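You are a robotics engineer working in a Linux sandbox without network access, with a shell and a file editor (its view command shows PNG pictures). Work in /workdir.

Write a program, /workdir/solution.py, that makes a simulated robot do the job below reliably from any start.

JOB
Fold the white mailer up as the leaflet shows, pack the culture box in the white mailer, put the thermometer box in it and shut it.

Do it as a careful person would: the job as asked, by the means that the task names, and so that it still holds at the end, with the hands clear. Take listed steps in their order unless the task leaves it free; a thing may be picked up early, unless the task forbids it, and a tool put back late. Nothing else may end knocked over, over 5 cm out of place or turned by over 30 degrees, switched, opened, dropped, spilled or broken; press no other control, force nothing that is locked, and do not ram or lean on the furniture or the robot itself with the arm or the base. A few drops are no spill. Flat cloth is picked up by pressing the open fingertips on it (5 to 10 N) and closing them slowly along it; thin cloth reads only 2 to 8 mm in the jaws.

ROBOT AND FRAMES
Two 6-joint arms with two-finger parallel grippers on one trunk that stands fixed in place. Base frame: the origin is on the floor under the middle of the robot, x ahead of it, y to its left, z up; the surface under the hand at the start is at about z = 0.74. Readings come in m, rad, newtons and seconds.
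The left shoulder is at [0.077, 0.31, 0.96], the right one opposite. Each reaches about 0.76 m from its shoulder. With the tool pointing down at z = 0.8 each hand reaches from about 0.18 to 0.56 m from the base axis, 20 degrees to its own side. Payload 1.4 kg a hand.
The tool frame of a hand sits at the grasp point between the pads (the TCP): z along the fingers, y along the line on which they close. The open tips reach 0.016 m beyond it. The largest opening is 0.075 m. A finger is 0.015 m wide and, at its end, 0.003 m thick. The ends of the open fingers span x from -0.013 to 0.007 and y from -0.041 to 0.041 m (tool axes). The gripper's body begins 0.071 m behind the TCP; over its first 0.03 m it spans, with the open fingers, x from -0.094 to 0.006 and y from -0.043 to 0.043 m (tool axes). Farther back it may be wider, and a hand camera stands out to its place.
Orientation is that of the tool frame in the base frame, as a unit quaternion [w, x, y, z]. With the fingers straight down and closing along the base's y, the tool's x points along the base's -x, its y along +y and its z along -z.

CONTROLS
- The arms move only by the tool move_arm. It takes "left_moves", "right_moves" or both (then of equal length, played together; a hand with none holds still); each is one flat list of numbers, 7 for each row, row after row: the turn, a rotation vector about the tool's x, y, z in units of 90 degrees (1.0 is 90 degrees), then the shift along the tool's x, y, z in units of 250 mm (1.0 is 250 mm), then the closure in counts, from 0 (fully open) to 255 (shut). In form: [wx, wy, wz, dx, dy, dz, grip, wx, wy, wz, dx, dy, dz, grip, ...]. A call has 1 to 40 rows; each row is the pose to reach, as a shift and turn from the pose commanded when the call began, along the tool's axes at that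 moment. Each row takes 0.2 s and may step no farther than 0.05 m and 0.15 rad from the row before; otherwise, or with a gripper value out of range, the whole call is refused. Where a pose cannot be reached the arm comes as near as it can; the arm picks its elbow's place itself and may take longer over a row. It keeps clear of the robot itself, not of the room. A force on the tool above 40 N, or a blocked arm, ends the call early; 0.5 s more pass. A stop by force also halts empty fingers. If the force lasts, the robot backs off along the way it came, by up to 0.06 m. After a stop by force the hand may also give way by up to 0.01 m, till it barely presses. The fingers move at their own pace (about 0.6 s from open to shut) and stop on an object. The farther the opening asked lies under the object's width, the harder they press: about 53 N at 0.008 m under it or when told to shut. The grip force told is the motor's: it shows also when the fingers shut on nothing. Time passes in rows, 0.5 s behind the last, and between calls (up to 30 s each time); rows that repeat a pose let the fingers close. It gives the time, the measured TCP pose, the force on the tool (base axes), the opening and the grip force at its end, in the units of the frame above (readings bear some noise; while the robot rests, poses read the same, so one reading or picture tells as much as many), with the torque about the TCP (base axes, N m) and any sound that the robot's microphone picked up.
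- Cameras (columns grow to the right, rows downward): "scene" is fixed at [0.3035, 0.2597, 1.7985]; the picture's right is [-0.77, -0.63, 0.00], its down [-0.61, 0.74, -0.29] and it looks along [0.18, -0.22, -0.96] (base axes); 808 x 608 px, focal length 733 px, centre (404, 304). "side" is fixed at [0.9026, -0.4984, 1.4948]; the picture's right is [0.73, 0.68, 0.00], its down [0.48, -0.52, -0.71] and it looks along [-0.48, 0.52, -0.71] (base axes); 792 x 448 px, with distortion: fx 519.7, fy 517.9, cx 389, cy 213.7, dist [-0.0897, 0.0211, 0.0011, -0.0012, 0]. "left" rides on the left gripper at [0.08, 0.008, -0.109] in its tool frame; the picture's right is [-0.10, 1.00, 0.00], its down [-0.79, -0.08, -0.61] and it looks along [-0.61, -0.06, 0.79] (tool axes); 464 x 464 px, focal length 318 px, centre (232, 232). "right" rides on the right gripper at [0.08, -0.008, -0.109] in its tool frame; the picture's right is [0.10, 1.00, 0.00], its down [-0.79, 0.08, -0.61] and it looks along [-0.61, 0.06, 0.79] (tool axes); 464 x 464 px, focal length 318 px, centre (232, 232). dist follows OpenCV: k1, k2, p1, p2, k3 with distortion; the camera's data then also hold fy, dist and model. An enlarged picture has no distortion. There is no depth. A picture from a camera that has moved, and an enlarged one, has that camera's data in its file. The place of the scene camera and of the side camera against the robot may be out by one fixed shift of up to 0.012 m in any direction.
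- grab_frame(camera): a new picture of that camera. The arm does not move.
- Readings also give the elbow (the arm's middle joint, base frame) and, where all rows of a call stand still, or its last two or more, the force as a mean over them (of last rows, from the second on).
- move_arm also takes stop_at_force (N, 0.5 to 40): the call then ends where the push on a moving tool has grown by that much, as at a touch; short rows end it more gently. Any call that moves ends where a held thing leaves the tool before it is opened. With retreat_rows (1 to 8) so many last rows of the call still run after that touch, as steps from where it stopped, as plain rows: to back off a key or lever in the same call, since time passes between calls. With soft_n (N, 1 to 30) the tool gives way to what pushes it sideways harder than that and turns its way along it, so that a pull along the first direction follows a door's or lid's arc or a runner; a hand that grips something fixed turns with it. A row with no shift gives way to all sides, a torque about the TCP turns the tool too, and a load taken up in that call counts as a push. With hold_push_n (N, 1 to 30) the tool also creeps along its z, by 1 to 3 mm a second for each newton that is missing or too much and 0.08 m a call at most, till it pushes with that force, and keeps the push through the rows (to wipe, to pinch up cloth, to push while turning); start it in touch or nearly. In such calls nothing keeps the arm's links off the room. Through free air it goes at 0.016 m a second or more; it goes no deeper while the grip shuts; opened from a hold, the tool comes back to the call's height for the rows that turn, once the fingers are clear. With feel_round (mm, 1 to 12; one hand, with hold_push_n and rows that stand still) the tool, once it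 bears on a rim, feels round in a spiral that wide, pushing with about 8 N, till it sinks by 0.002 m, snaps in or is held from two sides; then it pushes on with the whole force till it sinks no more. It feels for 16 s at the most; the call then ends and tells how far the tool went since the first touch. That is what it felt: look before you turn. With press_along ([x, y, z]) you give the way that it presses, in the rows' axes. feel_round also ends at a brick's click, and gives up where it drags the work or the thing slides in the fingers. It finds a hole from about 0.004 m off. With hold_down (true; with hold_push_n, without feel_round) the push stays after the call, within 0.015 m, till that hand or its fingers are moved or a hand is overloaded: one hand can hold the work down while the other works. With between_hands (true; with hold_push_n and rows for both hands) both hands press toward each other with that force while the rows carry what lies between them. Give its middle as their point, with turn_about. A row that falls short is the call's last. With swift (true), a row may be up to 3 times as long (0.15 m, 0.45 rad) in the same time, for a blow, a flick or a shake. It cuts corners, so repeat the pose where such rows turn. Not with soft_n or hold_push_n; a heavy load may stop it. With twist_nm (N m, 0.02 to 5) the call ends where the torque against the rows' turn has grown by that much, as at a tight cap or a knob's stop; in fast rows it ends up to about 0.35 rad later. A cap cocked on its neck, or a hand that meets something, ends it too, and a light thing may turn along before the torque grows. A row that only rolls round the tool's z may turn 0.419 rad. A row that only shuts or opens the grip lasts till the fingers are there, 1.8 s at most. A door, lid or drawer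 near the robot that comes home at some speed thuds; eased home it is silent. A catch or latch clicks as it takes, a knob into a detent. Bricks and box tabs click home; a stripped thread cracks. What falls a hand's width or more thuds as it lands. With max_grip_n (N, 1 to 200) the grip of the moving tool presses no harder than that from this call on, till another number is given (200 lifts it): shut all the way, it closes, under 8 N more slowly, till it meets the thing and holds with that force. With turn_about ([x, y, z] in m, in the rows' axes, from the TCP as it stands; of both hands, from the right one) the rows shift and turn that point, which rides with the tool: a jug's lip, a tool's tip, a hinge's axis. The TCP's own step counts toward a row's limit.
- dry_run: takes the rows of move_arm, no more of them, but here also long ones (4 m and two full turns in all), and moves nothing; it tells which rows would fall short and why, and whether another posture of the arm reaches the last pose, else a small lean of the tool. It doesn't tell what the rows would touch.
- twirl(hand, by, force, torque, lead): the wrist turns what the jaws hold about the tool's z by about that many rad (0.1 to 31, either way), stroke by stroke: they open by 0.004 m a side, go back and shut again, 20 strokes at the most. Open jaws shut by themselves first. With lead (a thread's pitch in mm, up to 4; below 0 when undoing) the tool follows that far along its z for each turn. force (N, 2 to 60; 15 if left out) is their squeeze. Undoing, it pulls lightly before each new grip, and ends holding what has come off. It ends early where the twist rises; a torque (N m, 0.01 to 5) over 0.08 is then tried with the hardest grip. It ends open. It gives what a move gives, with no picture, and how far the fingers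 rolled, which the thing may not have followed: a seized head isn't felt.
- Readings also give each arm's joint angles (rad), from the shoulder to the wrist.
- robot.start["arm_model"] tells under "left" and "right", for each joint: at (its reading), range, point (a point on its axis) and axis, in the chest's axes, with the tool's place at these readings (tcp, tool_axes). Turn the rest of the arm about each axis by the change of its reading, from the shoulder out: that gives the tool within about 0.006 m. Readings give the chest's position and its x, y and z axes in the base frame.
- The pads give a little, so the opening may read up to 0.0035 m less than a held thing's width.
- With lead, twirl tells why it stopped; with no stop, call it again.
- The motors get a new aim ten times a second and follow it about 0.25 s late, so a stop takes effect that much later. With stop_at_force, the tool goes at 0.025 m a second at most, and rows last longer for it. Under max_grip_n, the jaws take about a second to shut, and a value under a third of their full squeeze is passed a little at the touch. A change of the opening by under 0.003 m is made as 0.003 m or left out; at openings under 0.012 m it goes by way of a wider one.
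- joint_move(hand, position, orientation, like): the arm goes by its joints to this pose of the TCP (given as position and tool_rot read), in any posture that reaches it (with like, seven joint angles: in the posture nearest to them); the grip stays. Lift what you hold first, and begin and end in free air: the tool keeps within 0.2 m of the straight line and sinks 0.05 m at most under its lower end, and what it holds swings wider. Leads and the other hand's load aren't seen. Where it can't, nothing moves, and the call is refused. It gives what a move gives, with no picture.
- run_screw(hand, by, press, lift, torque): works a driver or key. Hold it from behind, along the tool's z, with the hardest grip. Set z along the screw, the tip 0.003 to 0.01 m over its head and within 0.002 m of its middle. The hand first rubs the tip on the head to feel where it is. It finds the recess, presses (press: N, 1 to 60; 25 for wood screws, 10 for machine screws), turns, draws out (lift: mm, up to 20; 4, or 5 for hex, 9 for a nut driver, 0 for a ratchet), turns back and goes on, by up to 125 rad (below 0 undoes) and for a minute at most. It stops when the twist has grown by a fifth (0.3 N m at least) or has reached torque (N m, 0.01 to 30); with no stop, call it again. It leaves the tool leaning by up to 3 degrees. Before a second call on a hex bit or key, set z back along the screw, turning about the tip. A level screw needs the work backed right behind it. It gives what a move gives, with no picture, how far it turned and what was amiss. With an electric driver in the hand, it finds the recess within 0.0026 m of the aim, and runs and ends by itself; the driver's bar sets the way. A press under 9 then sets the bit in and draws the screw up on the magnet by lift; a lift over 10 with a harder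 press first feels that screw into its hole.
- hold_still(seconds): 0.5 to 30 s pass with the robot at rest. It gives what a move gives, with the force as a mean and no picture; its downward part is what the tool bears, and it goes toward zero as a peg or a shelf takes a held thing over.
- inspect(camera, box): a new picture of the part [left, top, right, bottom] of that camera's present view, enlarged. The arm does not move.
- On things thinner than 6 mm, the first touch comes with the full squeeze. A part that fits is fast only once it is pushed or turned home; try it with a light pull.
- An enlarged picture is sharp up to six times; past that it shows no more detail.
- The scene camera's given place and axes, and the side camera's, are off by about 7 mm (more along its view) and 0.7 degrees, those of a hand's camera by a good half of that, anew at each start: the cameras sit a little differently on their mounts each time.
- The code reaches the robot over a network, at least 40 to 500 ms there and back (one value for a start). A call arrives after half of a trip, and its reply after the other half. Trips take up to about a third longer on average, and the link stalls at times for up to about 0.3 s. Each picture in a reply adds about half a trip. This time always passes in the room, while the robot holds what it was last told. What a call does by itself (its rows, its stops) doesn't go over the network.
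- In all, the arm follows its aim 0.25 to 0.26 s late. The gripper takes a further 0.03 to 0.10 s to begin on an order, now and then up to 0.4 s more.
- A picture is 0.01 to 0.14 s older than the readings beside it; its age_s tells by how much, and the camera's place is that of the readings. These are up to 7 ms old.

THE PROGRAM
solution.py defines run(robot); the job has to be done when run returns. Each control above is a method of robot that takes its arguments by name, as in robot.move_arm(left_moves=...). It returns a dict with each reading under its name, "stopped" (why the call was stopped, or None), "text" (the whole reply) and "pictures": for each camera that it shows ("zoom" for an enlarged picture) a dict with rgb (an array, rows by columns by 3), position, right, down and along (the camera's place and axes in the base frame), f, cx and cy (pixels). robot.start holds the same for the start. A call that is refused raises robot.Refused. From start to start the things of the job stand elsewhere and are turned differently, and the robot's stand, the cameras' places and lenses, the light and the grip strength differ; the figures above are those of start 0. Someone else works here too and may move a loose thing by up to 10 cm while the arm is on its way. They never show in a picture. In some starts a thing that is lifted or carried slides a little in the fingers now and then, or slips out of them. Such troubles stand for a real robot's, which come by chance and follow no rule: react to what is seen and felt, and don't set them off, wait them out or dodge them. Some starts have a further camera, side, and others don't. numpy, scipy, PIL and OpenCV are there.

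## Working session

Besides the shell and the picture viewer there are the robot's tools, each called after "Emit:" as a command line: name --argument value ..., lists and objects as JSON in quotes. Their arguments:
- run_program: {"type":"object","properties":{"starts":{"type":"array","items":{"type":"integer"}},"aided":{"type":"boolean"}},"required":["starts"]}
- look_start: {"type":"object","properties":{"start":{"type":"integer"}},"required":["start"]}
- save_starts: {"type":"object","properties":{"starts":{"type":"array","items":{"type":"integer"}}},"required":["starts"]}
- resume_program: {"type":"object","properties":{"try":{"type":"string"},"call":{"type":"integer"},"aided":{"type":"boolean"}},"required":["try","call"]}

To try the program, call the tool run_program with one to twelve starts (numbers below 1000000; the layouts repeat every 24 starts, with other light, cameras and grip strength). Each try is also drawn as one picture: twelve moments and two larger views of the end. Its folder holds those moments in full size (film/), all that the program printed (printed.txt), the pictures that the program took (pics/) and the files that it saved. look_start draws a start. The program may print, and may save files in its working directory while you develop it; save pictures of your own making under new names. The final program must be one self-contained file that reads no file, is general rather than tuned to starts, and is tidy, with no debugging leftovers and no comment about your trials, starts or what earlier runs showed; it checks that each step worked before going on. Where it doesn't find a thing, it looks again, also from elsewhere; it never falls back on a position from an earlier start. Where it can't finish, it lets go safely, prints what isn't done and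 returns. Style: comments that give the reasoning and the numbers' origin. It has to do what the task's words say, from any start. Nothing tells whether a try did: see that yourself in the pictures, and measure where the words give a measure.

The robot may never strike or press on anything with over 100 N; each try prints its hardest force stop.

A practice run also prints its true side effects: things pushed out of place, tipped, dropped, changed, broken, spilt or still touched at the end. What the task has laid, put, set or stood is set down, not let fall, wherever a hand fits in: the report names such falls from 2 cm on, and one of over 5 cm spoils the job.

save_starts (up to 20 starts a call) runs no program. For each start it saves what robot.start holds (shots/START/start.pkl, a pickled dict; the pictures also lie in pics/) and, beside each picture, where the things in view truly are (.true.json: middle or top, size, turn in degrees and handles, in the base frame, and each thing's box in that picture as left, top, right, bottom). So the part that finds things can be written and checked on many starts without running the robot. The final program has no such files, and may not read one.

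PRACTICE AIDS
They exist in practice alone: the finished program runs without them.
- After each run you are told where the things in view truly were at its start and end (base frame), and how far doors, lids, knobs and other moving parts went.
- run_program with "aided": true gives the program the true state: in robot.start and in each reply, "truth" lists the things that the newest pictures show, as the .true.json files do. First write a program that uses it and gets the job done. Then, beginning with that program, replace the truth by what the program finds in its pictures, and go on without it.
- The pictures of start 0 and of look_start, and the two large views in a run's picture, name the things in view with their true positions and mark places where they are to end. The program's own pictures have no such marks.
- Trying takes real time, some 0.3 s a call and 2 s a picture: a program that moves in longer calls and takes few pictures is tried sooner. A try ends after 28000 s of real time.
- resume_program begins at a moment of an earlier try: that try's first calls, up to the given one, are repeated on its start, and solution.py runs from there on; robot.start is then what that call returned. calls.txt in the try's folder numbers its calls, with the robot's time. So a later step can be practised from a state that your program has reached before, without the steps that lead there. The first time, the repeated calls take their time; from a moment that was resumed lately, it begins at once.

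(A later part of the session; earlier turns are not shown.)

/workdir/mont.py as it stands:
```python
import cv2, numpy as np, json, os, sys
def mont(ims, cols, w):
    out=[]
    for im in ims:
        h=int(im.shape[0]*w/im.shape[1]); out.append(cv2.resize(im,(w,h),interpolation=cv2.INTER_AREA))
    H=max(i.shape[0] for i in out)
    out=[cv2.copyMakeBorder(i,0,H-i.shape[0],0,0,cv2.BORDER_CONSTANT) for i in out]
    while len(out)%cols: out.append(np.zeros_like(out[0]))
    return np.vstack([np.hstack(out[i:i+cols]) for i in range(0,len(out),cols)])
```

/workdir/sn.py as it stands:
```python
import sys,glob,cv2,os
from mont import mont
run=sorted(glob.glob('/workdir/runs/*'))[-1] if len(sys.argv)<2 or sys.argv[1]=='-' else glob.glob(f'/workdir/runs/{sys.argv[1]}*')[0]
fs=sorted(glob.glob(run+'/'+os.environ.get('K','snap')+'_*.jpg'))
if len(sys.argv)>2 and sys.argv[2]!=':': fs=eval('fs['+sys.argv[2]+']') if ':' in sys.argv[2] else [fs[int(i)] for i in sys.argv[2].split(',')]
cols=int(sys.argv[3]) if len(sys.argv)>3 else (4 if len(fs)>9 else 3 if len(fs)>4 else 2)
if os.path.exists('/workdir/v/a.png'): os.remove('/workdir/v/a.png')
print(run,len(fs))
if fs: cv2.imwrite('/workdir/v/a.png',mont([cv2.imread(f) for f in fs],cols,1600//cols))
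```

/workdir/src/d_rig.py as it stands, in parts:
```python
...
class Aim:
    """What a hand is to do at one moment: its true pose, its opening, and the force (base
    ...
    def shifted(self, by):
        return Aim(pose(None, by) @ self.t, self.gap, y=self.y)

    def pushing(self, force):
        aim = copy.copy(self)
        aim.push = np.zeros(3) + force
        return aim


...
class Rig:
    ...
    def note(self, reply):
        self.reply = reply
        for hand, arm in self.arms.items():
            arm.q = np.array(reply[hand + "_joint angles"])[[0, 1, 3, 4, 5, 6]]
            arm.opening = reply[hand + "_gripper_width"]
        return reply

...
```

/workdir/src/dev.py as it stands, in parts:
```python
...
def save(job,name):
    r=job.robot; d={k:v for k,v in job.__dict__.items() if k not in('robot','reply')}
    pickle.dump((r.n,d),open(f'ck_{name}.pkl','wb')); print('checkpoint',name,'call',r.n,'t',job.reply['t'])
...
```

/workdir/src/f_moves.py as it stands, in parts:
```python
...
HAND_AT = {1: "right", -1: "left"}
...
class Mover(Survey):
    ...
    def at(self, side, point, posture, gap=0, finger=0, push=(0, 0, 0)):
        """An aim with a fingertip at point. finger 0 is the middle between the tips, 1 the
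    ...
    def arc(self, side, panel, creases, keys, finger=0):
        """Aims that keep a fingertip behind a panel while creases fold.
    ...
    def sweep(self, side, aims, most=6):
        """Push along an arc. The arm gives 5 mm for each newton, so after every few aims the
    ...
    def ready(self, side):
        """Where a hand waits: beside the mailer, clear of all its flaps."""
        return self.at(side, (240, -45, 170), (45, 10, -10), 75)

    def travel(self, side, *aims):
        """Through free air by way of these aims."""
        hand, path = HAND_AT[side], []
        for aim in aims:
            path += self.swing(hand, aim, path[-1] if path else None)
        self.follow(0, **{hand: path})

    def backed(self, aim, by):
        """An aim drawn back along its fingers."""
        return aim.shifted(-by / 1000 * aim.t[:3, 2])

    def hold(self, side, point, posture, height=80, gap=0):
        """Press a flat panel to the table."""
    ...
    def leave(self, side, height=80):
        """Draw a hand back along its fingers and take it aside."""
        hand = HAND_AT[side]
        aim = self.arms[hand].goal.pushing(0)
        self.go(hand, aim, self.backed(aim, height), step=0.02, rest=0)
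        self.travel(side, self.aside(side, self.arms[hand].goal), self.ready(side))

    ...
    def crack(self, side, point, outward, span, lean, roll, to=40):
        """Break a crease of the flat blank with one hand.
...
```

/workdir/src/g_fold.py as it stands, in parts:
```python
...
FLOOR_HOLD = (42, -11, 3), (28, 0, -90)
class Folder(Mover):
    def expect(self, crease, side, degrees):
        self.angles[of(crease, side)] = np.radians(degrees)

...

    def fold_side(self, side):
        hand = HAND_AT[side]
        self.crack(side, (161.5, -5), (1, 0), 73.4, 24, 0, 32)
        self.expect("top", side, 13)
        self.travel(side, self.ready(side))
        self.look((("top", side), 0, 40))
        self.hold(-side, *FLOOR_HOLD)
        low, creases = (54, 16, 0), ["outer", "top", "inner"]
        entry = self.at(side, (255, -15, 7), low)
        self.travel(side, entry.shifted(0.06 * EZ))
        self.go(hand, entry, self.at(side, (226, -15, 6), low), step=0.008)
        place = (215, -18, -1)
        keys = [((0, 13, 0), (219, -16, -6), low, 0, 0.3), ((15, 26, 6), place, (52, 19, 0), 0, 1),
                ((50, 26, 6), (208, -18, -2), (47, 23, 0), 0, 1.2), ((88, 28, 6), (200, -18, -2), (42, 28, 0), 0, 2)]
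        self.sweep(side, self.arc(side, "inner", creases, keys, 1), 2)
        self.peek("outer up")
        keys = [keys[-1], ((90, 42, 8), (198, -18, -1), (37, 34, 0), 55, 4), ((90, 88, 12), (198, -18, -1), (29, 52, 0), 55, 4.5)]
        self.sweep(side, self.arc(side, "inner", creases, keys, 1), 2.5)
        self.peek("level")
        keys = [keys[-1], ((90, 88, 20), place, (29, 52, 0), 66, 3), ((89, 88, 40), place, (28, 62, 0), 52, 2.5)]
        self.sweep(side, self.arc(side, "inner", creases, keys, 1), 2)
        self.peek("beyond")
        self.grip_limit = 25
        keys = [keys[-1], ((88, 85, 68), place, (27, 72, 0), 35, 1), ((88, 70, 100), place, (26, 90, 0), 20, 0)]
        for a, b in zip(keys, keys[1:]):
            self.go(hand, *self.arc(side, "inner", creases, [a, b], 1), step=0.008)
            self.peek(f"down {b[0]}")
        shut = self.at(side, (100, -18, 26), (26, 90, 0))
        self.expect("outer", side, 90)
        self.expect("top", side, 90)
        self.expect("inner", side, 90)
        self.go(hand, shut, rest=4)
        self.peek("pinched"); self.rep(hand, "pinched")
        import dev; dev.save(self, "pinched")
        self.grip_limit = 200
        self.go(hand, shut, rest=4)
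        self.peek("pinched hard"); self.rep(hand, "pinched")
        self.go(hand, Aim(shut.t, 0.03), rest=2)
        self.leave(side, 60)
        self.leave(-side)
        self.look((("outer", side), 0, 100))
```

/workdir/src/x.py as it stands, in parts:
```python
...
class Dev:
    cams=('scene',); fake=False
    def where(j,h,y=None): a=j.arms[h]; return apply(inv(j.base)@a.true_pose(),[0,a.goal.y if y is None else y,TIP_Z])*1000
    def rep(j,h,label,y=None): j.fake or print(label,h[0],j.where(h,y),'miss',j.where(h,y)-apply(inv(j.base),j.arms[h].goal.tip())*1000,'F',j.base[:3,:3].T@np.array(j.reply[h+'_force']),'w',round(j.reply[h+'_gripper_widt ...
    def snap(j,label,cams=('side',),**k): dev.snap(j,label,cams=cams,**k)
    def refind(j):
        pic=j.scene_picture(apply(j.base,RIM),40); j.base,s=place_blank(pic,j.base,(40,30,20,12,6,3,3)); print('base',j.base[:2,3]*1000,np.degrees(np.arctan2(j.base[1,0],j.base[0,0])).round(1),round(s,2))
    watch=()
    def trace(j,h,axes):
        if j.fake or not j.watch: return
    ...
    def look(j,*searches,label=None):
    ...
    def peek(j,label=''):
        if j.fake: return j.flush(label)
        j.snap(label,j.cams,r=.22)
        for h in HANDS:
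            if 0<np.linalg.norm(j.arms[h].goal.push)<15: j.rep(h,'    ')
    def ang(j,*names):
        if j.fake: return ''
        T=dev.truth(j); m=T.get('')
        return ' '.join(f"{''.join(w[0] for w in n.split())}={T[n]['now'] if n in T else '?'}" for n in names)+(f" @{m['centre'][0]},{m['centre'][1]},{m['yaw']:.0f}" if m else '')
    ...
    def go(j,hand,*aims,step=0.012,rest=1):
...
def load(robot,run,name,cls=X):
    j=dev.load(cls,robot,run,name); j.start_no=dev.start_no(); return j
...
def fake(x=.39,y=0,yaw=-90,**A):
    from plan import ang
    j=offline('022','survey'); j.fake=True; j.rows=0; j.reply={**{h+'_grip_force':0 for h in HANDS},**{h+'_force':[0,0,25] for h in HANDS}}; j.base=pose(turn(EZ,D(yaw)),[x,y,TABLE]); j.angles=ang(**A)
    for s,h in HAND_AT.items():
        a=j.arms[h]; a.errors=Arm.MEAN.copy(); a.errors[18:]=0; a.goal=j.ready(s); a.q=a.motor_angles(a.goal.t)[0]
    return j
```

```bash
cd /workdir; cat > solution.py <<'E'
import sys; sys.path.insert(0,'/workdir/src')
from x import *
def run(robot):
    j=load(robot,'041','pinched'); j.cams=('side',); W=('right outer wall','right wall top','right inner wall')
    shut=j.arms['right'].goal
    j.go('right',shut.pushing((0,0,6)),rest=2); j.rep('right',j.ang(*W))
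    for g in (35,200,20,10,6,4):
        j.grip_limit=g; j.go('right',shut.pushing((0,0,2 if g>30 else -3)),rest=4); j.rep('right',f'{g} '+j.ang(*W))
    j.grip_limit=200
    j.go('right',Aim(shut.t,.03),rest=2);  j.rep('right',j.ang(*W))
    j.leave(1,60); j.leave(-1); j.look(); dev.save(j,'side1')
E
```

```text
(no output)
```

Emit:
resume_program --try "runs/041_start12" --call 321 --aided true

```text
start 12: the program ran to its end; ended at 603 s after 15 calls; force stops 0; side effects: none; picture: runs/043_start12/film.png
truly, at the start (base frame, m): white mailer middle [0.395, 0.006, 0.741], turned -90.0 degrees; culture box middle [0.415, 0.313, 0.749], turned 2.0 degrees; white mailer inside top [0.399, 0.006, 0.743], turned -90.0 degrees; thermometer box middle [0.505, -0.293, 0.749], turned -89.0 degrees; white mailer right front ear middle [0.304, -0.122, 0.741], turned to -0.0 degrees (shut 90.0, open 0.0); white mailer left inner wall middle [0.395, 0.21, 0.741], turned to 0.0 degrees (shut 90.0, open 0.0); white mailer left wall top middle [0.395, 0.175, 0.741], turned to 0.0 degrees (shut 90.0, open 0.0); white mailer left outer wall middle [0.395, 0.141, 0.741], turned to 0.0 degrees (shut 90.0, open 0.0); white mailer right outer wall middle [0.396, -0.129, 0.741], turned to 0.0 degrees (shut 90.0, open 0.0); white mailer left front ear middle [0.303, 0.133, 0.741], turned to -0.0 degrees (shut 90.0, open 0.0); white mailer right wall top middle [0.396, -0.164, 0.741], turned to 0.0 degrees (shut 90.0, open 0.0); white mailer front wall middle [0.303, 0.005, 0.741], turned to 0.0 degrees (shut 90.0, open 0.0); white mailer right inner wall middle [0.396, -0.199, 0.741], turned to 0.0 degrees (shut 90.0, open 0.0); white mailer left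 back ear middle [0.487, 0.133, 0.741], turned to 0.0 degrees (shut 90.0, open 0.0); white mailer right back ear middle [0.487, -0.121, 0.741], turned to 0.0 degrees (shut 90.0, open 0.0); white mailer back wall middle [0.488, 0.006, 0.741], turned to -0.0 degrees (shut 90.0, open 0.0)
truly, at the end (base frame, m): white mailer middle [0.405, 0.003, 0.741], turned -91.0 degrees; culture box middle [0.415, 0.313, 0.749], turned 2.0 degrees; white mailer inside top [0.409, 0.003, 0.743], turned -91.0 degrees; thermometer box middle [0.505, -0.293, 0.749], turned -89.0 degrees; white mailer right lid wing middle [0.472, -0.112, 0.866], turned to 18.1 degrees (shut 90.0, open 0.0); white mailer left lid wing middle [0.478, 0.118, 0.865], turned to 9.1 degrees (shut 90.0, open 0.0); white mailer left inner wall middle [0.407, 0.207, 0.742], turned to 0.2 degrees (shut 90.0, open 0.0); white mailer right wall top middle [0.404, -0.097, 0.805], turned to 77.6 degrees (shut 90.0, open 0.0); white mailer left wall top middle [0.407, 0.173, 0.742], turned to -0.3 degrees (shut 90.0, open 0.0); white mailer right front ear middle [0.37, -0.097, 0.772], turned to 89.6 degrees (shut 90.0, open 0.0); white mailer left front ear middle [0.372, 0.105, 0.772], turned to 87.9 degrees (shut 90.0, open 0.0); white mailer right outer wall middle [0.404, -0.1, 0.773], turned to 89.7 degrees (shut 90.0, open 0.0); white mailer right inner wall middle [0.404, -0.093, 0.775], turned to 101.5 degrees (shut 90.0, open 0.0); white mailer left outer wall middle [0.407, 0.138, 0.742], turned to 0.0 degrees (shut 90.0, open 0.0); white mailer right back ear middle [0.441, -0.097, 0.774], turned to 89.5 degrees (shut 90.0, open 0.0); white mailer left back ear middle [0.443, 0.106, 0.774], turned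 to 83.8 degrees (shut 90.0, open 0.0)
truly, parts that move: white mailer right front ear turns from 90 (shut) to 0 (open) degrees: -0 at the start, -0 to 90.1 on the way, 89.6 at the end; white mailer left inner wall turns from 90 (shut) to 0 (open) degrees: 0 at the start, 0 to 0.3 on the way, 0.2 at the end; white mailer left wall top turns from 90 (shut) to 0 (open) degrees: 0 at the start, -0.3 to 0 on the way, -0.3 at the end; white mailer left outer wall turns from 90 (shut) to 0 (open) degrees: 0 at the start, 0 to 0 on the way, 0 at the end; white mailer right outer wall turns from 90 (shut) to 0 (open) degrees: 0 at the start, -0.1 to 90.4 on the way, 89.7 at the end; white mailer left front ear turns from 90 (shut) to 0 (open) degrees: -0 at the start, -0 to 88 on the way, 87.9 at the end; white mailer right wall top turns from 90 (shut) to 0 (open) degrees: 0 at the start, 0 to 93.4 on the way, 77.6 at the end; white mailer front wall turns from 90 (shut) to 0 (open) degrees: 0 at the start, 0 to 89.9 on the way, 89.5 at the end
row=89.9 rwt=87.2 riw=76.8 @0.405,0.003,-91 r [ 95.2 -13.5  28.9] miss [-4.8  4.5  2.9] F [ 0.9 -1.   4.9] w 19.9 23.2
35 row=90.0 rwt=85.9 riw=78.5 @0.405,0.003,-91 r [ 95.4 -13.8  28.6] miss [-4.6  4.2  2.6] F [ 0.9 -2.   7.6] w 19.5 29.8
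200 row=90.0 rwt=70.4 riw=109.7 @0.405,0.003,-91 r [100.3 -13.8  28.4] miss [0.3 4.2 2.4] F [-0.2 -2.3  7. ] w 8.6 52.1
20 row=90.0 rwt=70.5 riw=109.6 @0.405,0.003,-91 r [100.4 -13.8  28.4] miss [0.4 4.2 2.4] F [-1.4 -2.4  9.5] w 9.0 22.2
10 row=90.0 rwt=70.6 riw=109.5 @0.405,0.003,-91 r [100.7 -14.2  28.2] miss [0.7 3.8 2.2] F [-0.8 -1.1  7.5] w 9.0 11.6
6 row=89.9 rwt=73.9 riw=106.2 @0.405,0.003,-91 r [101.  -14.5  27.6] miss [1.  3.5 1.6] F [-0.6 -0.8  6.3] w 9.4 6.3
4 row=89.8 rwt=74.4 riw=105.8 @0.405,0.003,-91 r [101.  -14.5  27.6] miss [1.  3.5 1.6] F [-0.5  0.3  6.4] w 9.4 6.7
row=89.7 rwt=77.6 riw=101.6 @0.405,0.003,-91 r [104.2 -19.4  19.3] miss [ 4.2 -1.4 -6.7] F [-0.1 -1.1  0.2] w 29.6 0.0
run11 | 0.88 moved 0,0,-0.0 front=89 back=84 oR=89 tR=84(78!) iR=89(102!) feR=87 beR=82(90!) wR=18 feL=87 beL=83 wL=9
checkpoint side1 call 336 t 602.8
```

```bash
cd /workdir; ls runs/043_start12; tail -5 runs/043_start12/calls.txt; grep -ril "click\|sound\|heard" runs/04*/*.txt | head
cat > solution.py <<'E'
import sys; sys.path.insert(0,'/workdir/src')
from x import *
def run(robot):
    j=load(robot,'043','side1'); j.cams=('side',); W=('right outer wall','right wall top','right inner wall','back wall')
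    aim=j.at(1,(98,-8,67),(12,30,-90))
    j.travel(1,j.backed(aim,50)); j.go('right',j.backed(aim,8),aim)
    for f in (5,10,20,30):
        j.go('right',aim.pushing((0,0,-f))); j.rep('right',j.ang(*W))
    print([k for k in j.reply if not k.startswith(('left','right','chest'))])
    j.leave(1,50); j.look(); dev.save(j,'side1')
    print([t for t in j.robot.recent[-3]['truth'] if 'right inner' in t['name']])
E
```

```text
calls.txt
ck_side1.pkl
film
film.png
look_001.jpg
look_001.pkl
pics
printed.txt
solution.py
332 598.3 s move_arm
333 602.8 s move_arm
334 602.9 s inspect
335 603.1 s grab_frame
336 603.3 s grab_frame
```

Emit:
resume_program --try "runs/043_start12" --call 336 --aided true

```text
start 12: the program ran to its end; ended at 620 s after 11 calls; force stops 0; side effects: none; picture: runs/044_start12/film.png
truly, at the start (base frame, m): white mailer middle [0.395, 0.006, 0.741], turned -90.0 degrees; culture box middle [0.415, 0.313, 0.749], turned 2.0 degrees; white mailer inside top [0.399, 0.006, 0.743], turned -90.0 degrees; thermometer box middle [0.505, -0.293, 0.749], turned -89.0 degrees; white mailer right front ear middle [0.304, -0.122, 0.741], turned to -0.0 degrees (shut 90.0, open 0.0); white mailer left inner wall middle [0.395, 0.21, 0.741], turned to 0.0 degrees (shut 90.0, open 0.0); white mailer left wall top middle [0.395, 0.175, 0.741], turned to 0.0 degrees (shut 90.0, open 0.0); white mailer left outer wall middle [0.395, 0.141, 0.741], turned to 0.0 degrees (shut 90.0, open 0.0); white mailer right outer wall middle [0.396, -0.129, 0.741], turned to 0.0 degrees (shut 90.0, open 0.0); white mailer left front ear middle [0.303, 0.133, 0.741], turned to -0.0 degrees (shut 90.0, open 0.0); white mailer right wall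 top middle [0.396, -0.164, 0.741], turned to 0.0 degrees (shut 90.0, open 0.0); white mailer front wall middle [0.303, 0.005, 0.741], turned to 0.0 degrees (shut 90.0, open 0.0); white mailer right inner wall middle [0.396, -0.199, 0.741], turned to 0.0 degrees (shut 90.0, open 0.0); white mailer left back ear middle [0.487, 0.133, 0.741], turned to 0.0 degrees (shut 90.0, open 0.0); white mailer right back ear middle [0.487, -0.121, 0.741], turned to 0.0 degrees (shut 90.0, open 0.0); white mailer back wall middle [0.488, 0.006, 0.741], turned to -0.0 degrees (shut 90.0, open 0.0)
truly, at the end (base frame, m): white mailer middle [0.405, 0.003, 0.741], turned -91.0 degrees; culture box middle [0.415, 0.313, 0.749], turned 2.0 degrees; white mailer inside top [0.409, 0.003, 0.743], turned -91.0 degrees; thermometer box middle [0.505, -0.293, 0.749], turned -89.0 degrees; white mailer right lid wing middle [0.464, -0.112, 0.866], turned to 18.1 degrees (shut 90.0, open 0.0); white mailer left lid wing middle [0.47, 0.118, 0.865], turned to 9.1 degrees (shut 90.0, open 0.0); white mailer left inner wall middle [0.407, 0.207, 0.742], turned to 0.2 degrees (shut 90.0, open 0.0); white mailer right wall top middle [0.404, -0.097, 0.805], turned to 80.4 degrees (shut 90.0, open 0.0); white mailer left wall top middle [0.407, 0.173, 0.742], turned to -0.3 degrees (shut 90.0, open 0.0); white mailer right front ear middle [0.37, -0.096, 0.772], turned to 89.5 degrees (shut 90.0, open 0.0); white mailer left front ear middle [0.372, 0.105, 0.772], turned to 87.9 degrees (shut 90.0, open 0.0); white mailer right outer wall middle [0.404, -0.1, 0.773], turned to 89.6 degrees (shut 90.0, open 0.0); white mailer right inner wall middle [0.404, -0.093, 0.775], turned to 98.8 degrees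 (shut 90.0, open 0.0); white mailer left outer wall middle [0.407, 0.138, 0.742], turned to 0.0 degrees (shut 90.0, open 0.0); white mailer left back ear middle [0.442, 0.106, 0.773], turned to 83.8 degrees (shut 90.0, open 0.0); white mailer right back ear middle [0.439, -0.097, 0.773], turned to 89.5 degrees (shut 90.0, open 0.0)
truly, parts that move: white mailer right front ear turns from 90 (shut) to 0 (open) degrees: -0 at the start, -0 to 89.6 on the way, 89.5 at the end; white mailer left inner wall turns from 90 (shut) to 0 (open) degrees: 0 at the start, 0 to 0.2 on the way, 0.2 at the end; white mailer left wall top turns from 90 (shut) to 0 (open) degrees: 0 at the start, -0.3 to 0 on the way, -0.3 at the end; white mailer left outer wall turns from 90 (shut) to 0 (open) degrees: 0 at the start, 0 to 0 on the way, 0 at the end; white mailer right outer wall turns from 90 (shut) to 0 (open) degrees: 0 at the start, 0 to 90.4 on the way, 89.6 at the end; white mailer left front ear turns from 90 (shut) to 0 (open) degrees: -0 at the start, -0 to 87.9 on the way, 87.9 at the end; white mailer right wall top turns from 90 (shut) to 0 (open) degrees: 0 at the start, 0 to 88 on the way, 80.4 at the end; white mailer front wall turns from 90 (shut) to 0 (open) degrees: 0 at the start, 0 to 89.5 on the way, 89.5 at the end
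call 339 TEXT ['heard: click, click']
row=89.6 rwt=80.4 riw=98.8 bw=87.2 @0.405,0.003,-91 r [100.6  -8.5  66.9] miss [ 2.6 -0.5 -0.1] F [ 1.  -0.1  9. ] w 0.0 39.9
row=89.6 rwt=80.4 riw=98.8 bw=87.9 @0.405,0.003,-91 r [101.3  -9.   66.1] miss [ 3.3 -1.  -0.9] F [-0.2 -1.8 14.8] w 0.0 40.7
row=89.7 rwt=80.4 riw=98.8 bw=87.9 @0.405,0.003,-91 r [103.2 -11.9  63.7] miss [ 5.2 -3.9 -3.3] F [ 0.5 -1.7 26.3] w 0.0 40.0
row=90.4 rwt=80.4 riw=98.8 bw=87.9 @0.405,0.003,-91 r [103.6 -13.9  59.5] miss [ 5.6 -5.9 -7.5] F [ 0.9 -1.8 33.9] w 0.0 40.1
['stopped', 'text', 't', 'truth', 'pictures']
run10 | 0.87 moved 0,0,0.1 front=89 back=88 oR=89 tR=71(80!) iR=100 feR=87 beR=88 wR=18 feL=87 beL=83 wL=9
checkpoint side1 call 347 t 619.3
[{'name': 'white mailer right inner wall', 'centre': [0.404, -0.093, 0.775], 'handles': [[0.404, -0.093, 0.751]], 'moves': 'turns', 'axis': [-1.0, 0.01, 0.0], 'pivot': [0.404, -0.094, 0.806], 'now': 98.8, 'shut_open': [90.0, 0.0]}]
```

```bash
cd /workdir; python - <<'E'
p='src/g_fold.py'; s=open(p).read()
old=s[s.index("    def fold_side"):]
new='''    def fold_side(self, side):
        hand = HAND_AT[side]
        self.crack(side, (167, -5), (1, 0), 68, 24, 0, 33)
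        self.expect("inner", side, 13)
        self.travel(side, self.ready(side))
        self.look((("inner", side), 0, 40))
        self.hold(-side, *FLOOR_HOLD)
        low, creases = (54, 16, 0), ["outer", "top", "inner"]
        entry = self.at(side, (255, -15, 7), low)
        self.travel(side, entry.shifted(0.06 * EZ))
        self.go(hand, entry, self.at(side, (226, -15, 6), low), step=0.008)
        near, far = (192, -18, -1), (219, -18, -1)
        keys = [((0, 0, 14), (219, -16, -6), low, 0, 0.3), ((15, 10, 30), (215, -18, -1), (52, 19, 0), 0, 1),
                ((50, 8, 26), (205, -18, -1), (47, 23, 0), 0, 1.2), ((86, 8, 25), near, (42, 28, 0), 0, 2),
                ((90, 18, 32), near, (40, 30, 0), 20, (1, 0, 4.5)), ((90, 45, 33), near, (36, 37, 0), 48, (1, 0, 4.5)),
                ((88, 88, 33), near, (29, 52, 0), 48, (0.5, 0, 4)), ((88, 92, 38), far, (28, 62, 0), 56, 2.2)]
        self.sweep(side, self.arc(side, "inner", creases, keys, 1), 2)
        self.peek("beyond")
        self.clicks = 0
        self.grip_limit = 25
        keys = [keys[-1], ((89, 92, 55), far, (27, 74, 0), 39, 1), ((89, 92, 70), far, (26, 90, 0), 24, 0)]
        self.go(hand, *self.arc(side, "inner", creases, keys, 1), step=0.008)
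        shut = self.at(side, (100, -18, 20), (26, 90, 0))
        self.grip_limit = 200
        self.go(hand, shut.pushing(3 * EZ), rest=5)
        self.peek("pinched"); self.rep(hand, "pinched")
        self.grip_limit = 5
        self.go(hand, shut.pushing(-4 * EZ), rest=5)
        self.rep(hand, self.ang(*self.watch))
        self.grip_limit = 200
        self.go(hand, shut, Aim(shut.t, 0.03), rest=1)
        self.expect("outer", side, 90)
        self.expect("top", side, 80)
        self.expect("inner", side, 99)
        self.go(hand, self.backed(self.arms[hand].goal, 75), step=0.02, rest=0)
        aim = self.at(side, (98, -8, 67), (12, 30, -90))
        self.travel(side, self.backed(aim, 25))
        self.go(hand, self.backed(aim, 6), aim)
        for force in (7, 15, 25):
            if self.clicks < 2:
                self.go(hand, aim.pushing(-force * EZ))
        self.peek("pressed")
        self.leave(side, 40)
        self.leave(-side)
        self.look((("outer", side), 0, 100))
'''
s=s.replace(old,new); open(p,'w').write(s)
p='src/d_rig.py'; s=open(p).read()
s=s.replace('''        self.reply = reply
        for hand''','''        self.reply = reply
        self.clicks += sum(line.count("click") for line in reply["text"].splitlines() if line.startswith("heard"))
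        for hand''').replace("        self.grip_limit = 200\n        self.note(robot.start)","        self.grip_limit = 200\n        self.clicks = 0\n        self.note(robot.start)")
open(p,'w').write(s)
p='src/x.py'; s=open(p).read()
s=s.replace("    cams=('scene',); fake=False","    cams=('scene',); fake=False; clicks=0")
open(p,'w').write(s)
E
cat > /tmp/p6.py <<'E'
import sys; sys.path.insert(0,'/workdir/src')
from x import *
for x in (.345,.40):
    print('x',x)
    j=fake(x,f=88,b=85,fe=88,be=85,wR=18,wL=9)
    j.fold_side(1); j.fold_side(-1)
E
python /tmp/p6.py | cut -c1-330
cat > solution.py <<'E'
import sys; sys.path.insert(0,'/workdir/src')
from x import *
def run(robot):
    j=load(robot,'039','walls'); j.cams=('side',)
    j.watch=('right outer wall','right wall top','right inner wall')
    j.fold_side(1); dev.save(j,'side1')
    j.watch=('left outer wall','left wall top','left inner wall')
    j.fold_side(-1); dev.save(j,'sides')
E
```

```text
x 0.345
-- fold_side113 r:wing+=2(f+2 crack156 ); r:front ear+=-1(f+3 crack162 ); r:back ear+=1(f+2 crack162 )
-- beyond r:inner+=-3(f+tip sweep76 iR22 oR7 tR5); r:top+=2(f-tip sweep76 iR32 oR90 tR18); r:outer+=4(f-tip sweep76 iR32 oR90 tR25)
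-- pinched r:inner+=-1(f+tip fold_side129 iR44 oR88 tR92); r:outer+=-0(f-1 fold_side129 iR70 oR89 tR92); r:front ear+=2(f-tip fold_side129 iR70 oR89 tR92); r:top+=1(f-1 fold_side129 iR70 oR89 tR92); r:front ear+=-2(f-1 fold_side132 )
!! clearance 1 ('cam', 'plate', 3) of 4 call fold_side142
!! clearance 2 ('cam', 'plate', 0) of 16 call fold_side144
-- pressed r:front ear+=-2(f-1 fold_side135 ); r:outer+=-0(f+tip fold_side145 ); r:top+=-0(f+tip fold_side145 ); r:inner+=1(f+tip fold_side145 )
-- fold_side152 r:outer+=-0(f+tip leave111 ); r:top+=-0(f+tip leave111 ); r:inner+=1(f+tip leave111 )
-- fold_side113 l:front ear-=-1(f-3 crack162 ); l:back ear-=1(f-2 crack162 )
-- beyond l:inner-=-3(f-tip sweep76 iL22 oL7 tL5); l:top-=2(f+tip sweep76 iL32 oL90 tL18); l:outer-=4(f+tip sweep76 iL32 oL90 tL25)
-- pinched l:inner-=-1(f-tip fold_side129 iL44 oL88 tL92); l:outer-=-0(f+1 fold_side129 iL70 oL89 tL92); l:front ear-=2(f+tip fold_side129 iL70 oL89 tL92); l:top-=1(f+1 fold_side129 iL70 oL89 tL92); l:front ear-=-2(f+1 fold_side132 )
!! clearance 1 ('cam', 'plate', 3) of 4 call fold_side142
!! clearance 2 ('cam', 'plate', 0) of 16 call fold_side144
-- pressed l:front ear-=-2(f+1 fold_side135 ); l:outer-=-0(f-tip fold_side145 ); l:top-=-0(f-tip fold_side145 ); l:inner-=1(f-tip fold_side145 )
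-- fold_side152 l:outer-=-0(f-tip leave111 ); l:top-=-0(f-tip leave111 ); l:inner-=1(f-tip leave111 )
x 0.4
-- fold_side113 r:wing+=2(f+2 crack156 ); r:front ear+=-1(f+3 crack162 ); r:back ear+=1(f+2 crack162 )
-- beyond r:inner+=-3(f+tip sweep76 iR22 oR7 tR5); r:top+=2(f-tip sweep76 iR32 oR90 tR18); r:outer+=4(f-tip sweep76 iR32 oR90 tR25)
-- pinched r:inner+=-1(f+tip fold_side129 iR44 oR88 tR92); r:outer+=-0(f-1 fold_side129 iR70 oR89 tR92); r:front ear+=2(f-tip fold_side129 iR70 oR89 tR92); r:top+=1(f-1 fold_side129 iR70 oR89 tR92); r:front ear+=-2(f-1 fold_side132 )
-- pressed r:front ear+=-2(f-1 fold_side135 ); r:outer+=-0(f+tip fold_side145 ); r:top+=-0(f+tip fold_side145 ); r:inner+=1(f+tip fold_side145 )
-- fold_side152 r:outer+=-0(f+tip leave111 ); r:top+=-0(f+tip leave111 ); r:inner+=1(f+tip leave111 )
-- fold_side113 l:front ear-=-1(f-3 crack162 ); l:back ear-=1(f-2 crack162 )
-- beyond l:inner-=-3(f-tip sweep76 iL22 oL7 tL5); l:top-=2(f+tip sweep76 iL32 oL90 tL18); l:outer-=4(f+tip sweep76 iL32 oL90 tL25)
-- pinched l:inner-=-1(f-tip fold_side129 iL44 oL88 tL92); l:outer-=-0(f+1 fold_side129 iL70 oL89 tL92); l:front ear-=2(f+tip fold_side129 iL70 oL89 tL92); l:top-=1(f+1 fold_side129 iL70 oL89 tL92); l:front ear-=-2(f+1 fold_side132 )
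-- pressed l:front ear-=-2(f+1 fold_side135 ); l:outer-=-0(f-tip fold_side145 ); l:top-=-0(f-tip fold_side145 ); l:inner-=1(f-tip fold_side145 )
-- fold_side152 l:outer-=-0(f-tip leave111 ); l:top-=-0(f-tip leave111 ); l:inner-=1(f-tip leave111 )
```

```bash
cd /workdir; sed -i 's/self.go(hand, self.backed(self.arms\[hand\].goal, 75), step=0.02, rest=0)/self.go(hand, self.arms[hand].goal.shifted(0.066 * EZ), step=0.02, rest=0)/' src/g_fold.py; python /tmp/p6.py | grep '!!'
```

```text
(no output)
```

Emit:
resume_program --try "runs/039_start12" --call 273 --aided true

```text
start 12: the program ran to its end; ended at 696 s after 112 calls; force stops 0; side effects: none; picture: runs/045_start12/film.png
truly, at the start (base frame, m): white mailer middle [0.395, 0.006, 0.741], turned -90.0 degrees; culture box middle [0.415, 0.313, 0.749], turned 2.0 degrees; white mailer inside top [0.399, 0.006, 0.743], turned -90.0 degrees; thermometer box middle [0.505, -0.293, 0.749], turned -89.0 degrees; white mailer right front ear middle [0.304, -0.122, 0.741], turned to -0.0 degrees (shut 90.0, open 0.0); white mailer left inner wall middle [0.395, 0.21, 0.741], turned to 0.0 degrees (shut 90.0, open 0.0); white mailer left wall top middle [0.395, 0.175, 0.741], turned to 0.0 degrees (shut 90.0, open 0.0); white mailer left outer wall middle [0.395, 0.141, 0.741], turned to 0.0 degrees (shut 90.0, open 0.0); white mailer right outer wall middle [0.396, -0.129, 0.741], turned to 0.0 degrees (shut 90.0, open 0.0); white mailer left front ear middle [0.303, 0.133, 0.741], turned to -0.0 degrees (shut 90.0, open 0.0); white mailer right wall top middle [0.396, -0.164, 0.741], turned to 0.0 degrees (shut 90.0, open 0.0); white mailer front wall middle [0.303, 0.005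, 0.741], turned to 0.0 degrees (shut 90.0, open 0.0); white mailer right inner wall middle [0.396, -0.199, 0.741], turned to 0.0 degrees (shut 90.0, open 0.0); white mailer left back ear middle [0.487, 0.133, 0.741], turned to 0.0 degrees (shut 90.0, open 0.0); white mailer right back ear middle [0.487, -0.121, 0.741], turned to 0.0 degrees (shut 90.0, open 0.0); white mailer back wall middle [0.488, 0.006, 0.741], turned to -0.0 degrees (shut 90.0, open 0.0)
truly, at the end (base frame, m): white mailer middle [0.406, 0.003, 0.741], turned -90.0 degrees; culture box middle [0.415, 0.313, 0.749], turned 2.0 degrees; white mailer inside top [0.41, 0.003, 0.743], turned -90.0 degrees; thermometer box middle [0.505, -0.293, 0.749], turned -89.0 degrees; white mailer left wall top middle [0.405, 0.146, 0.794], turned to 51.0 degrees (shut 90.0, open 0.0); white mailer left inner wall middle [0.405, 0.115, 0.805], turned to 64.1 degrees (shut 90.0, open 0.0); white mailer right lid wing middle [0.475, -0.11, 0.866], turned to 18.0 degrees (shut 90.0, open 0.0); white mailer left lid wing middle [0.477, 0.119, 0.865], turned to 9.1 degrees (shut 90.0, open 0.0); white mailer right wall top middle [0.407, -0.097, 0.806], turned to 69.6 degrees (shut 90.0, open 0.0); white mailer left outer wall middle [0.405, 0.127, 0.766], turned to 50.8 degrees (shut 90.0, open 0.0); white mailer left front ear middle [0.371, 0.104, 0.772], turned to 88.0 degrees (shut 90.0, open 0.0); white mailer right front ear middle [0.372, -0.097, 0.772], turned to 89.6 degrees (shut 90.0, open 0.0); white mailer right outer wall middle [0.407, -0.1, 0.773], turned to 89.7 degrees (shut 90.0, open 0.0); white mailer right inner wall middle [0.407, -0.092, 0.776], turned to 107.4 degrees (shut 90.0, open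 0.0); white mailer left back ear middle [0.443, 0.106, 0.774], turned to 83.9 degrees (shut 90.0, open 0.0); white mailer right back ear middle [0.444, -0.097, 0.774], turned to 89.5 degrees (shut 90.0, open 0.0)
truly, parts that move: white mailer right front ear turns from 90 (shut) to 0 (open) degrees: -0 at the start, -0 to 90.4 on the way, 89.6 at the end; white mailer left inner wall turns from 90 (shut) to 0 (open) degrees: 0 at the start, 0 to 111.1 on the way, 64.1 at the end; white mailer left wall top turns from 90 (shut) to 0 (open) degrees: 0 at the start, -0.4 to 93.6 on the way, 51 at the end; white mailer left outer wall turns from 90 (shut) to 0 (open) degrees: 0 at the start, -0.1 to 90.4 on the way, 50.8 at the end; white mailer right outer wall turns from 90 (shut) to 0 (open) degrees: 0 at the start, -0.1 to 90.4 on the way, 89.7 at the end; white mailer left front ear turns from 90 (shut) to 0 (open) degrees: -0 at the start, -0 to 90.2 on the way, 88 at the end; white mailer right wall top turns from 90 (shut) to 0 (open) degrees: 0 at the start, -0.5 to 94.6 on the way, 69.6 at the end; white mailer front wall turns from 90 (shut) to 0 (open) degrees: 0 at the start, 0 to 89.9 on the way, 88.7 at the end
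 [1.2 0.8 1.1] miss [ 1.   1.1 -2.2] F [ 0.4 -1.   2.7]
    low=31.1 lwt=9.4 liw=29.2 @0.406,0.003,-90 push [0.8 0.6 1.3] miss [-0.6  1.8 -1.2] F [ 0.4 -2.5  2. ]
    low=43.2 lwt=9.1 liw=28.6 @0.406,0.003,-90 push [1.  0.5 1.6] miss [-0.6  1.  -0.1] F [ 0.3 -2.8  2. ]
    low=58.1 lwt=7.2 liw=24.9 @0.406,0.003,-90 push [1.1 0.4 1.8] miss [ 0.2 -0.2 -0. ] F [-0.1 -1.1  2. ]
    low=74.2 lwt=5.3 liw=21.6 @0.406,0.003,-90 push [1.  0.4 2.1] miss [ 2.8 -2.5 -0.1] F [-1.2 -1.7  0.7]
    low=90.1 lwt=5.2 liw=21.3 @0.406,0.003,-90 push [0.7 0.5 2.3] miss [ 1.2 -2.3  2.1] F [0.9 1.6 1.7]
    low=90.4 lwt=11.8 liw=29.8 @0.406,0.003,-90 push [-0.3  0.4  3. ] miss [-0.4 -1.1  0. ] F [0.6 4.4 4.3]
    low=90.4 lwt=23.7 liw=35.7 @0.406,0.003,-90 push [-0.6  0.5  4.1] miss [-1.7 -0.9  0.6] F [0.5 0.5 4.9]
    low=90.4 lwt=33.4 liw=36.7 @0.406,0.003,-90 push [-0.3  0.5  3.7] miss [-4.3 -1.  -0.9] F [0.6 0.6 5.4]
    low=87.0 lwt=52.0 liw=37.9 @0.406,0.003,-90 push [0.3 0.6 3.5] miss [-2.1 -0.4  0.1] F [0.1 0.3 4.1]
    low=81.1 lwt=74.1 liw=37.8 @0.406,0.003,-90 push [0.8 0.3 3. ] miss [ 3.6 -0.1  3.3] F [-0.7  2.7  3.1]
    low=83.8 lwt=74.1 liw=37.7 @0.406,0.003,-90 push [0.5 0.3 2.6] miss [ 1.4  0.7 -2.4] F [-2.5  2.1  4.7]
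    low=83.9 lwt=74.3 liw=48.2 @0.406,0.003,-90 push [-0.3  0.7  2.5] miss [ 0.1  4.3 -3.8] F [-3.6  2.6  3.3]
    low=87.5 lwt=86.1 liw=48.2 @0.406,0.003,-90 push [0.  0.5 1.8] miss [2.3 4.2 0.6] F [-3.3  1.7  1.5]
    low=87.5 lwt=86.3 liw=46.7 @0.406,0.003,-90 push [-0.2  0.1  1.6] miss [1.  3.8 1. ] F [-2.8  2.2  0.8]
beyond | ([0.406, 0.003, 0.741], -90.0, 0) bw=85 fw=89 lbe=89 lfe=89 liw=47 low=88 lwt=86 rbe=90 rfe=90 riw=108 row=90 rwt=70
     l [-62.4 -14.2  37.9] miss [-1.4  3.8 -0.2] F [-1.7 -2.2  2.3] w 55.0 0.5
pinched | ([0.406, 0.003, 0.741], -90.0, 0) bw=85 fw=89 lbe=90 lfe=90 liw=111 low=90 lwt=69 rbe=90 rfe=90 riw=108 row=90 rwt=70
     l [-101.2  -12.7   25.1] miss [-1.2  5.3  5.1] F [ 1.3  2.  -1.2] w 8.6 51.8
pinched l [-101.2  -12.7   25.1] miss [-1.2  5.3  5.1] F [ 1.3  2.  -1.2] w 8.6 51.8
low=90.0 lwt=69.4 liw=110.6 @0.406,0.003,-90 l [-100.7  -13.8   23.9] miss [-0.7  4.2  3.9] F [1.6 2.  4.8] w 9.0 9.5
pressed | ([0.406, 0.003, 0.741], -90.0, 0) bw=85 fw=89 lbe=84 lfe=88 liw=66 low=51 lwt=52 rbe=90 rfe=90 riw=108 row=90 rwt=70
fold_side152 | 0.75 moved -0,1,0.2 front=87 back=85 oR=90 tR=60(70!) iR=106 feR=80(90!) beR=84(90!) wR=18 oL=51 tL=71(51!) iL=106(64!) feL=85(88!) beL=80(84!) wL=9
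checkpoint sides call 385 t 695.2
```

```bash
cd /workdir; cat runs/045_start12/printed.txt | cut -c1-150 | sed 's/@0.40.,0.00.,-9. //' | head -30; python sn.py 045 : 3
```

```text
rolled row=-0.1 rwt=0.2 riw=37.4 r [173.6  -6.4   2.8] miss [ 6.6 -1.4 -0.2] F [ 1.1 -1.3 25.5] w 57.3 5.1
fold_side113 | 0.94 moved 3,0,0.2 front=90 back=84 iR=14 feR=86 beR=85 wR=18 feL=88 beL=84 wL=9
    row=2.0 rwt=2.4 riw=18.2 push [-0.  -0.   0.4] miss [ 3.8  1.4 -3.2] F [-1.6 -1.7  3. ]
    row=6.1 rwt=6.5 riw=25.1 push [-1.1  0.2  0.8] miss [ 2.   2.4 -0.8] F [-2.7 -1.4  2.7]
    row=10.7 rwt=9.2 riw=29.5 push [-1.7  0.1  1.1] miss [ 1.5  3.3 -1.7] F [-1.5 -2.5  3.1]
    row=20.0 rwt=9.6 riw=29.6 push [-1.9 -0.1  1.5] miss [-2.4 -1.6 -2.2] F [ 0.2 -2.2  2.4]
    row=32.3 rwt=9.4 riw=28.5 push [-1.3 -0.2  1.7] miss [-1.1 -1.2 -0.2] F [-0.2 -2.8  2.5]
    row=44.2 rwt=8.6 riw=27.2 push [-1.  -0.2  1.7] miss [-0.1 -1.1 -0.7] F [-0.7 -2.2  2.3]
    row=58.7 rwt=7.0 riw=24.4 push [-1.2  0.1  2.1] miss [-0.9 -1.3  0.1] F [ 0.2 -2.1  1.7]
    row=74.6 rwt=5.2 riw=21.2 push [-1.1  0.1  2.4] miss [-1.9 -1.1 -0. ] F [1.7 0.2 1.3]
    row=90.0 rwt=5.0 riw=20.9 push [-0.7  0.1  2.4] miss [-1.8 -3.2  1.8] F [-1.1  2.   2.5]
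    row=90.4 rwt=13.1 riw=30.5 push [0.3 0.1 3.4] miss [-0.8 -1.6  0.3] F [1.2 3.6 4.9]
    row=90.4 rwt=27.1 riw=34.5 push [0.6 0.2 4.3] miss [ 0.4 -1.7  1.1] F [0.5 0.3 5.6]
    row=90.4 rwt=39.7 riw=34.5 push [0.5 0.3 3.9] miss [ 3.7 -1.4  0.2] F [-1.1  1.   4.7]
    row=87.9 rwt=54.9 riw=35.0 push [-0.1  0.3  3.3] miss [ 2.2 -0.8  0. ] F [-0.6 -0.1  4.1]
    row=82.8 rwt=76.3 riw=34.9 push [-0.7  0.1  2.8] miss [-2.9 -0.4  2.9] F [0.2 2.1 3.2]
    row=85.5 rwt=76.4 riw=34.9 push [-0.5  0.1  2.4] miss [-0.4 -0.7 -2.2] F [2.3 3.4 4.7]
    row=84.0 rwt=77.6 riw=42.2 push [-0.1  0.5  2.2] miss [-0.7  6.7 -6.3] F [3.4 2.6 2.7]
    row=87.6 rwt=87.8 riw=45.9 push [0.  0.3 1.8] miss [-3.3  7.4  0.7] F [2.3 1.4 2.4]
    row=87.7 rwt=88.6 riw=45.5 push [ 0.2 -0.4  1.5] miss [-2.2  7.2  0.6] F [2.5 0.7 1.9]
beyond | ([0.404, 0.001, 0.741], -90.0, 0) bw=85 fw=89 lbe=84 lfe=88 rbe=89 rfe=89 riw=45 rlw=18 row=88 rwt=89
     r [ 63.1 -10.8  39. ] miss [2.1 7.2 0.8] F [ 0.8 -0.7  3. ] w 54.2 0.8
pinched | ([0.404, 0.001, 0.741], -90.0, 0) bw=85 fw=89 lbe=84 lfe=88 rbe=90 rfe=90 riw=110 rlw=18 row=90 rwt=70
     r [100.3 -10.1  26. ] miss [0.3 7.9 6. ] F [-0.6  2.4 -1. ] w 8.6 51.7
pinched r [100.3 -10.1  26. ] miss [0.3 7.9 6. ] F [-0.6  2.4 -1. ] w 8.6 51.7
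row=89.9 rwt=71.0 riw=109.0 r [100.3 -10.9  25.2] miss [0.3 7.1 5.2] F [-0.3  0.7  4.2] w 9.4 8.9
pressed | ([0.404, 0.001, 0.741], -90.0, 0) bw=85 fw=89 lbe=84 lfe=88 rbe=90 rfe=90 riw=109 rlw=18 row=90 rwt=70
fold_side152 | 0.87 moved 0,1,0.0 front=88 back=85 oR=90 tR=66 iR=97(109!) feR=83(90!) beR=83(90!) wR=18 feL=87 beL=83 wL=9
checkpoint side1 call 329 t 598.5
rolled low=-0.1 lwt=0.2 liw=38.1 l [-172.3   -8.     1.5] miss [-5.3 -3.  -1.5] F [-0.6  2.  22. ] w 57.7 8.8
/workdir/runs/045_start12 6
```

```bash
cd /workdir; cat > solution.py <<'E'
import sys; sys.path.insert(0,'/workdir/src')
from x import *
def run(robot):
    j=load(robot,'041','pinched'); j.cams=('side',); W=('right wall top','right inner wall')
    shut=j.arms['right'].goal
    j.grip_limit=200; j.go('right',shut.pushing((0,0,2)),rest=5); j.rep('right',j.ang(*W))
    j.grip_limit=9; j.go('right',shut,rest=4); j.rep('right',j.ang(*W))
    for z,f in ((0,5),(6,8),(14,8),(14,0),(12,-5),(8,-9),(2,-10),(-4,-10),(-10,-10)):
        j.go('right',shut.shifted(z/1000*EZ).pushing((0,0,f)),step=.006); j.rep('right',f'{z},{f} '+j.ang(*W))
    j.go('right',Aim(shut.shifted(-.01*EZ).t,.03),rest=2);  j.rep('right',j.ang(*W))
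E
```

```text
(no output)
```

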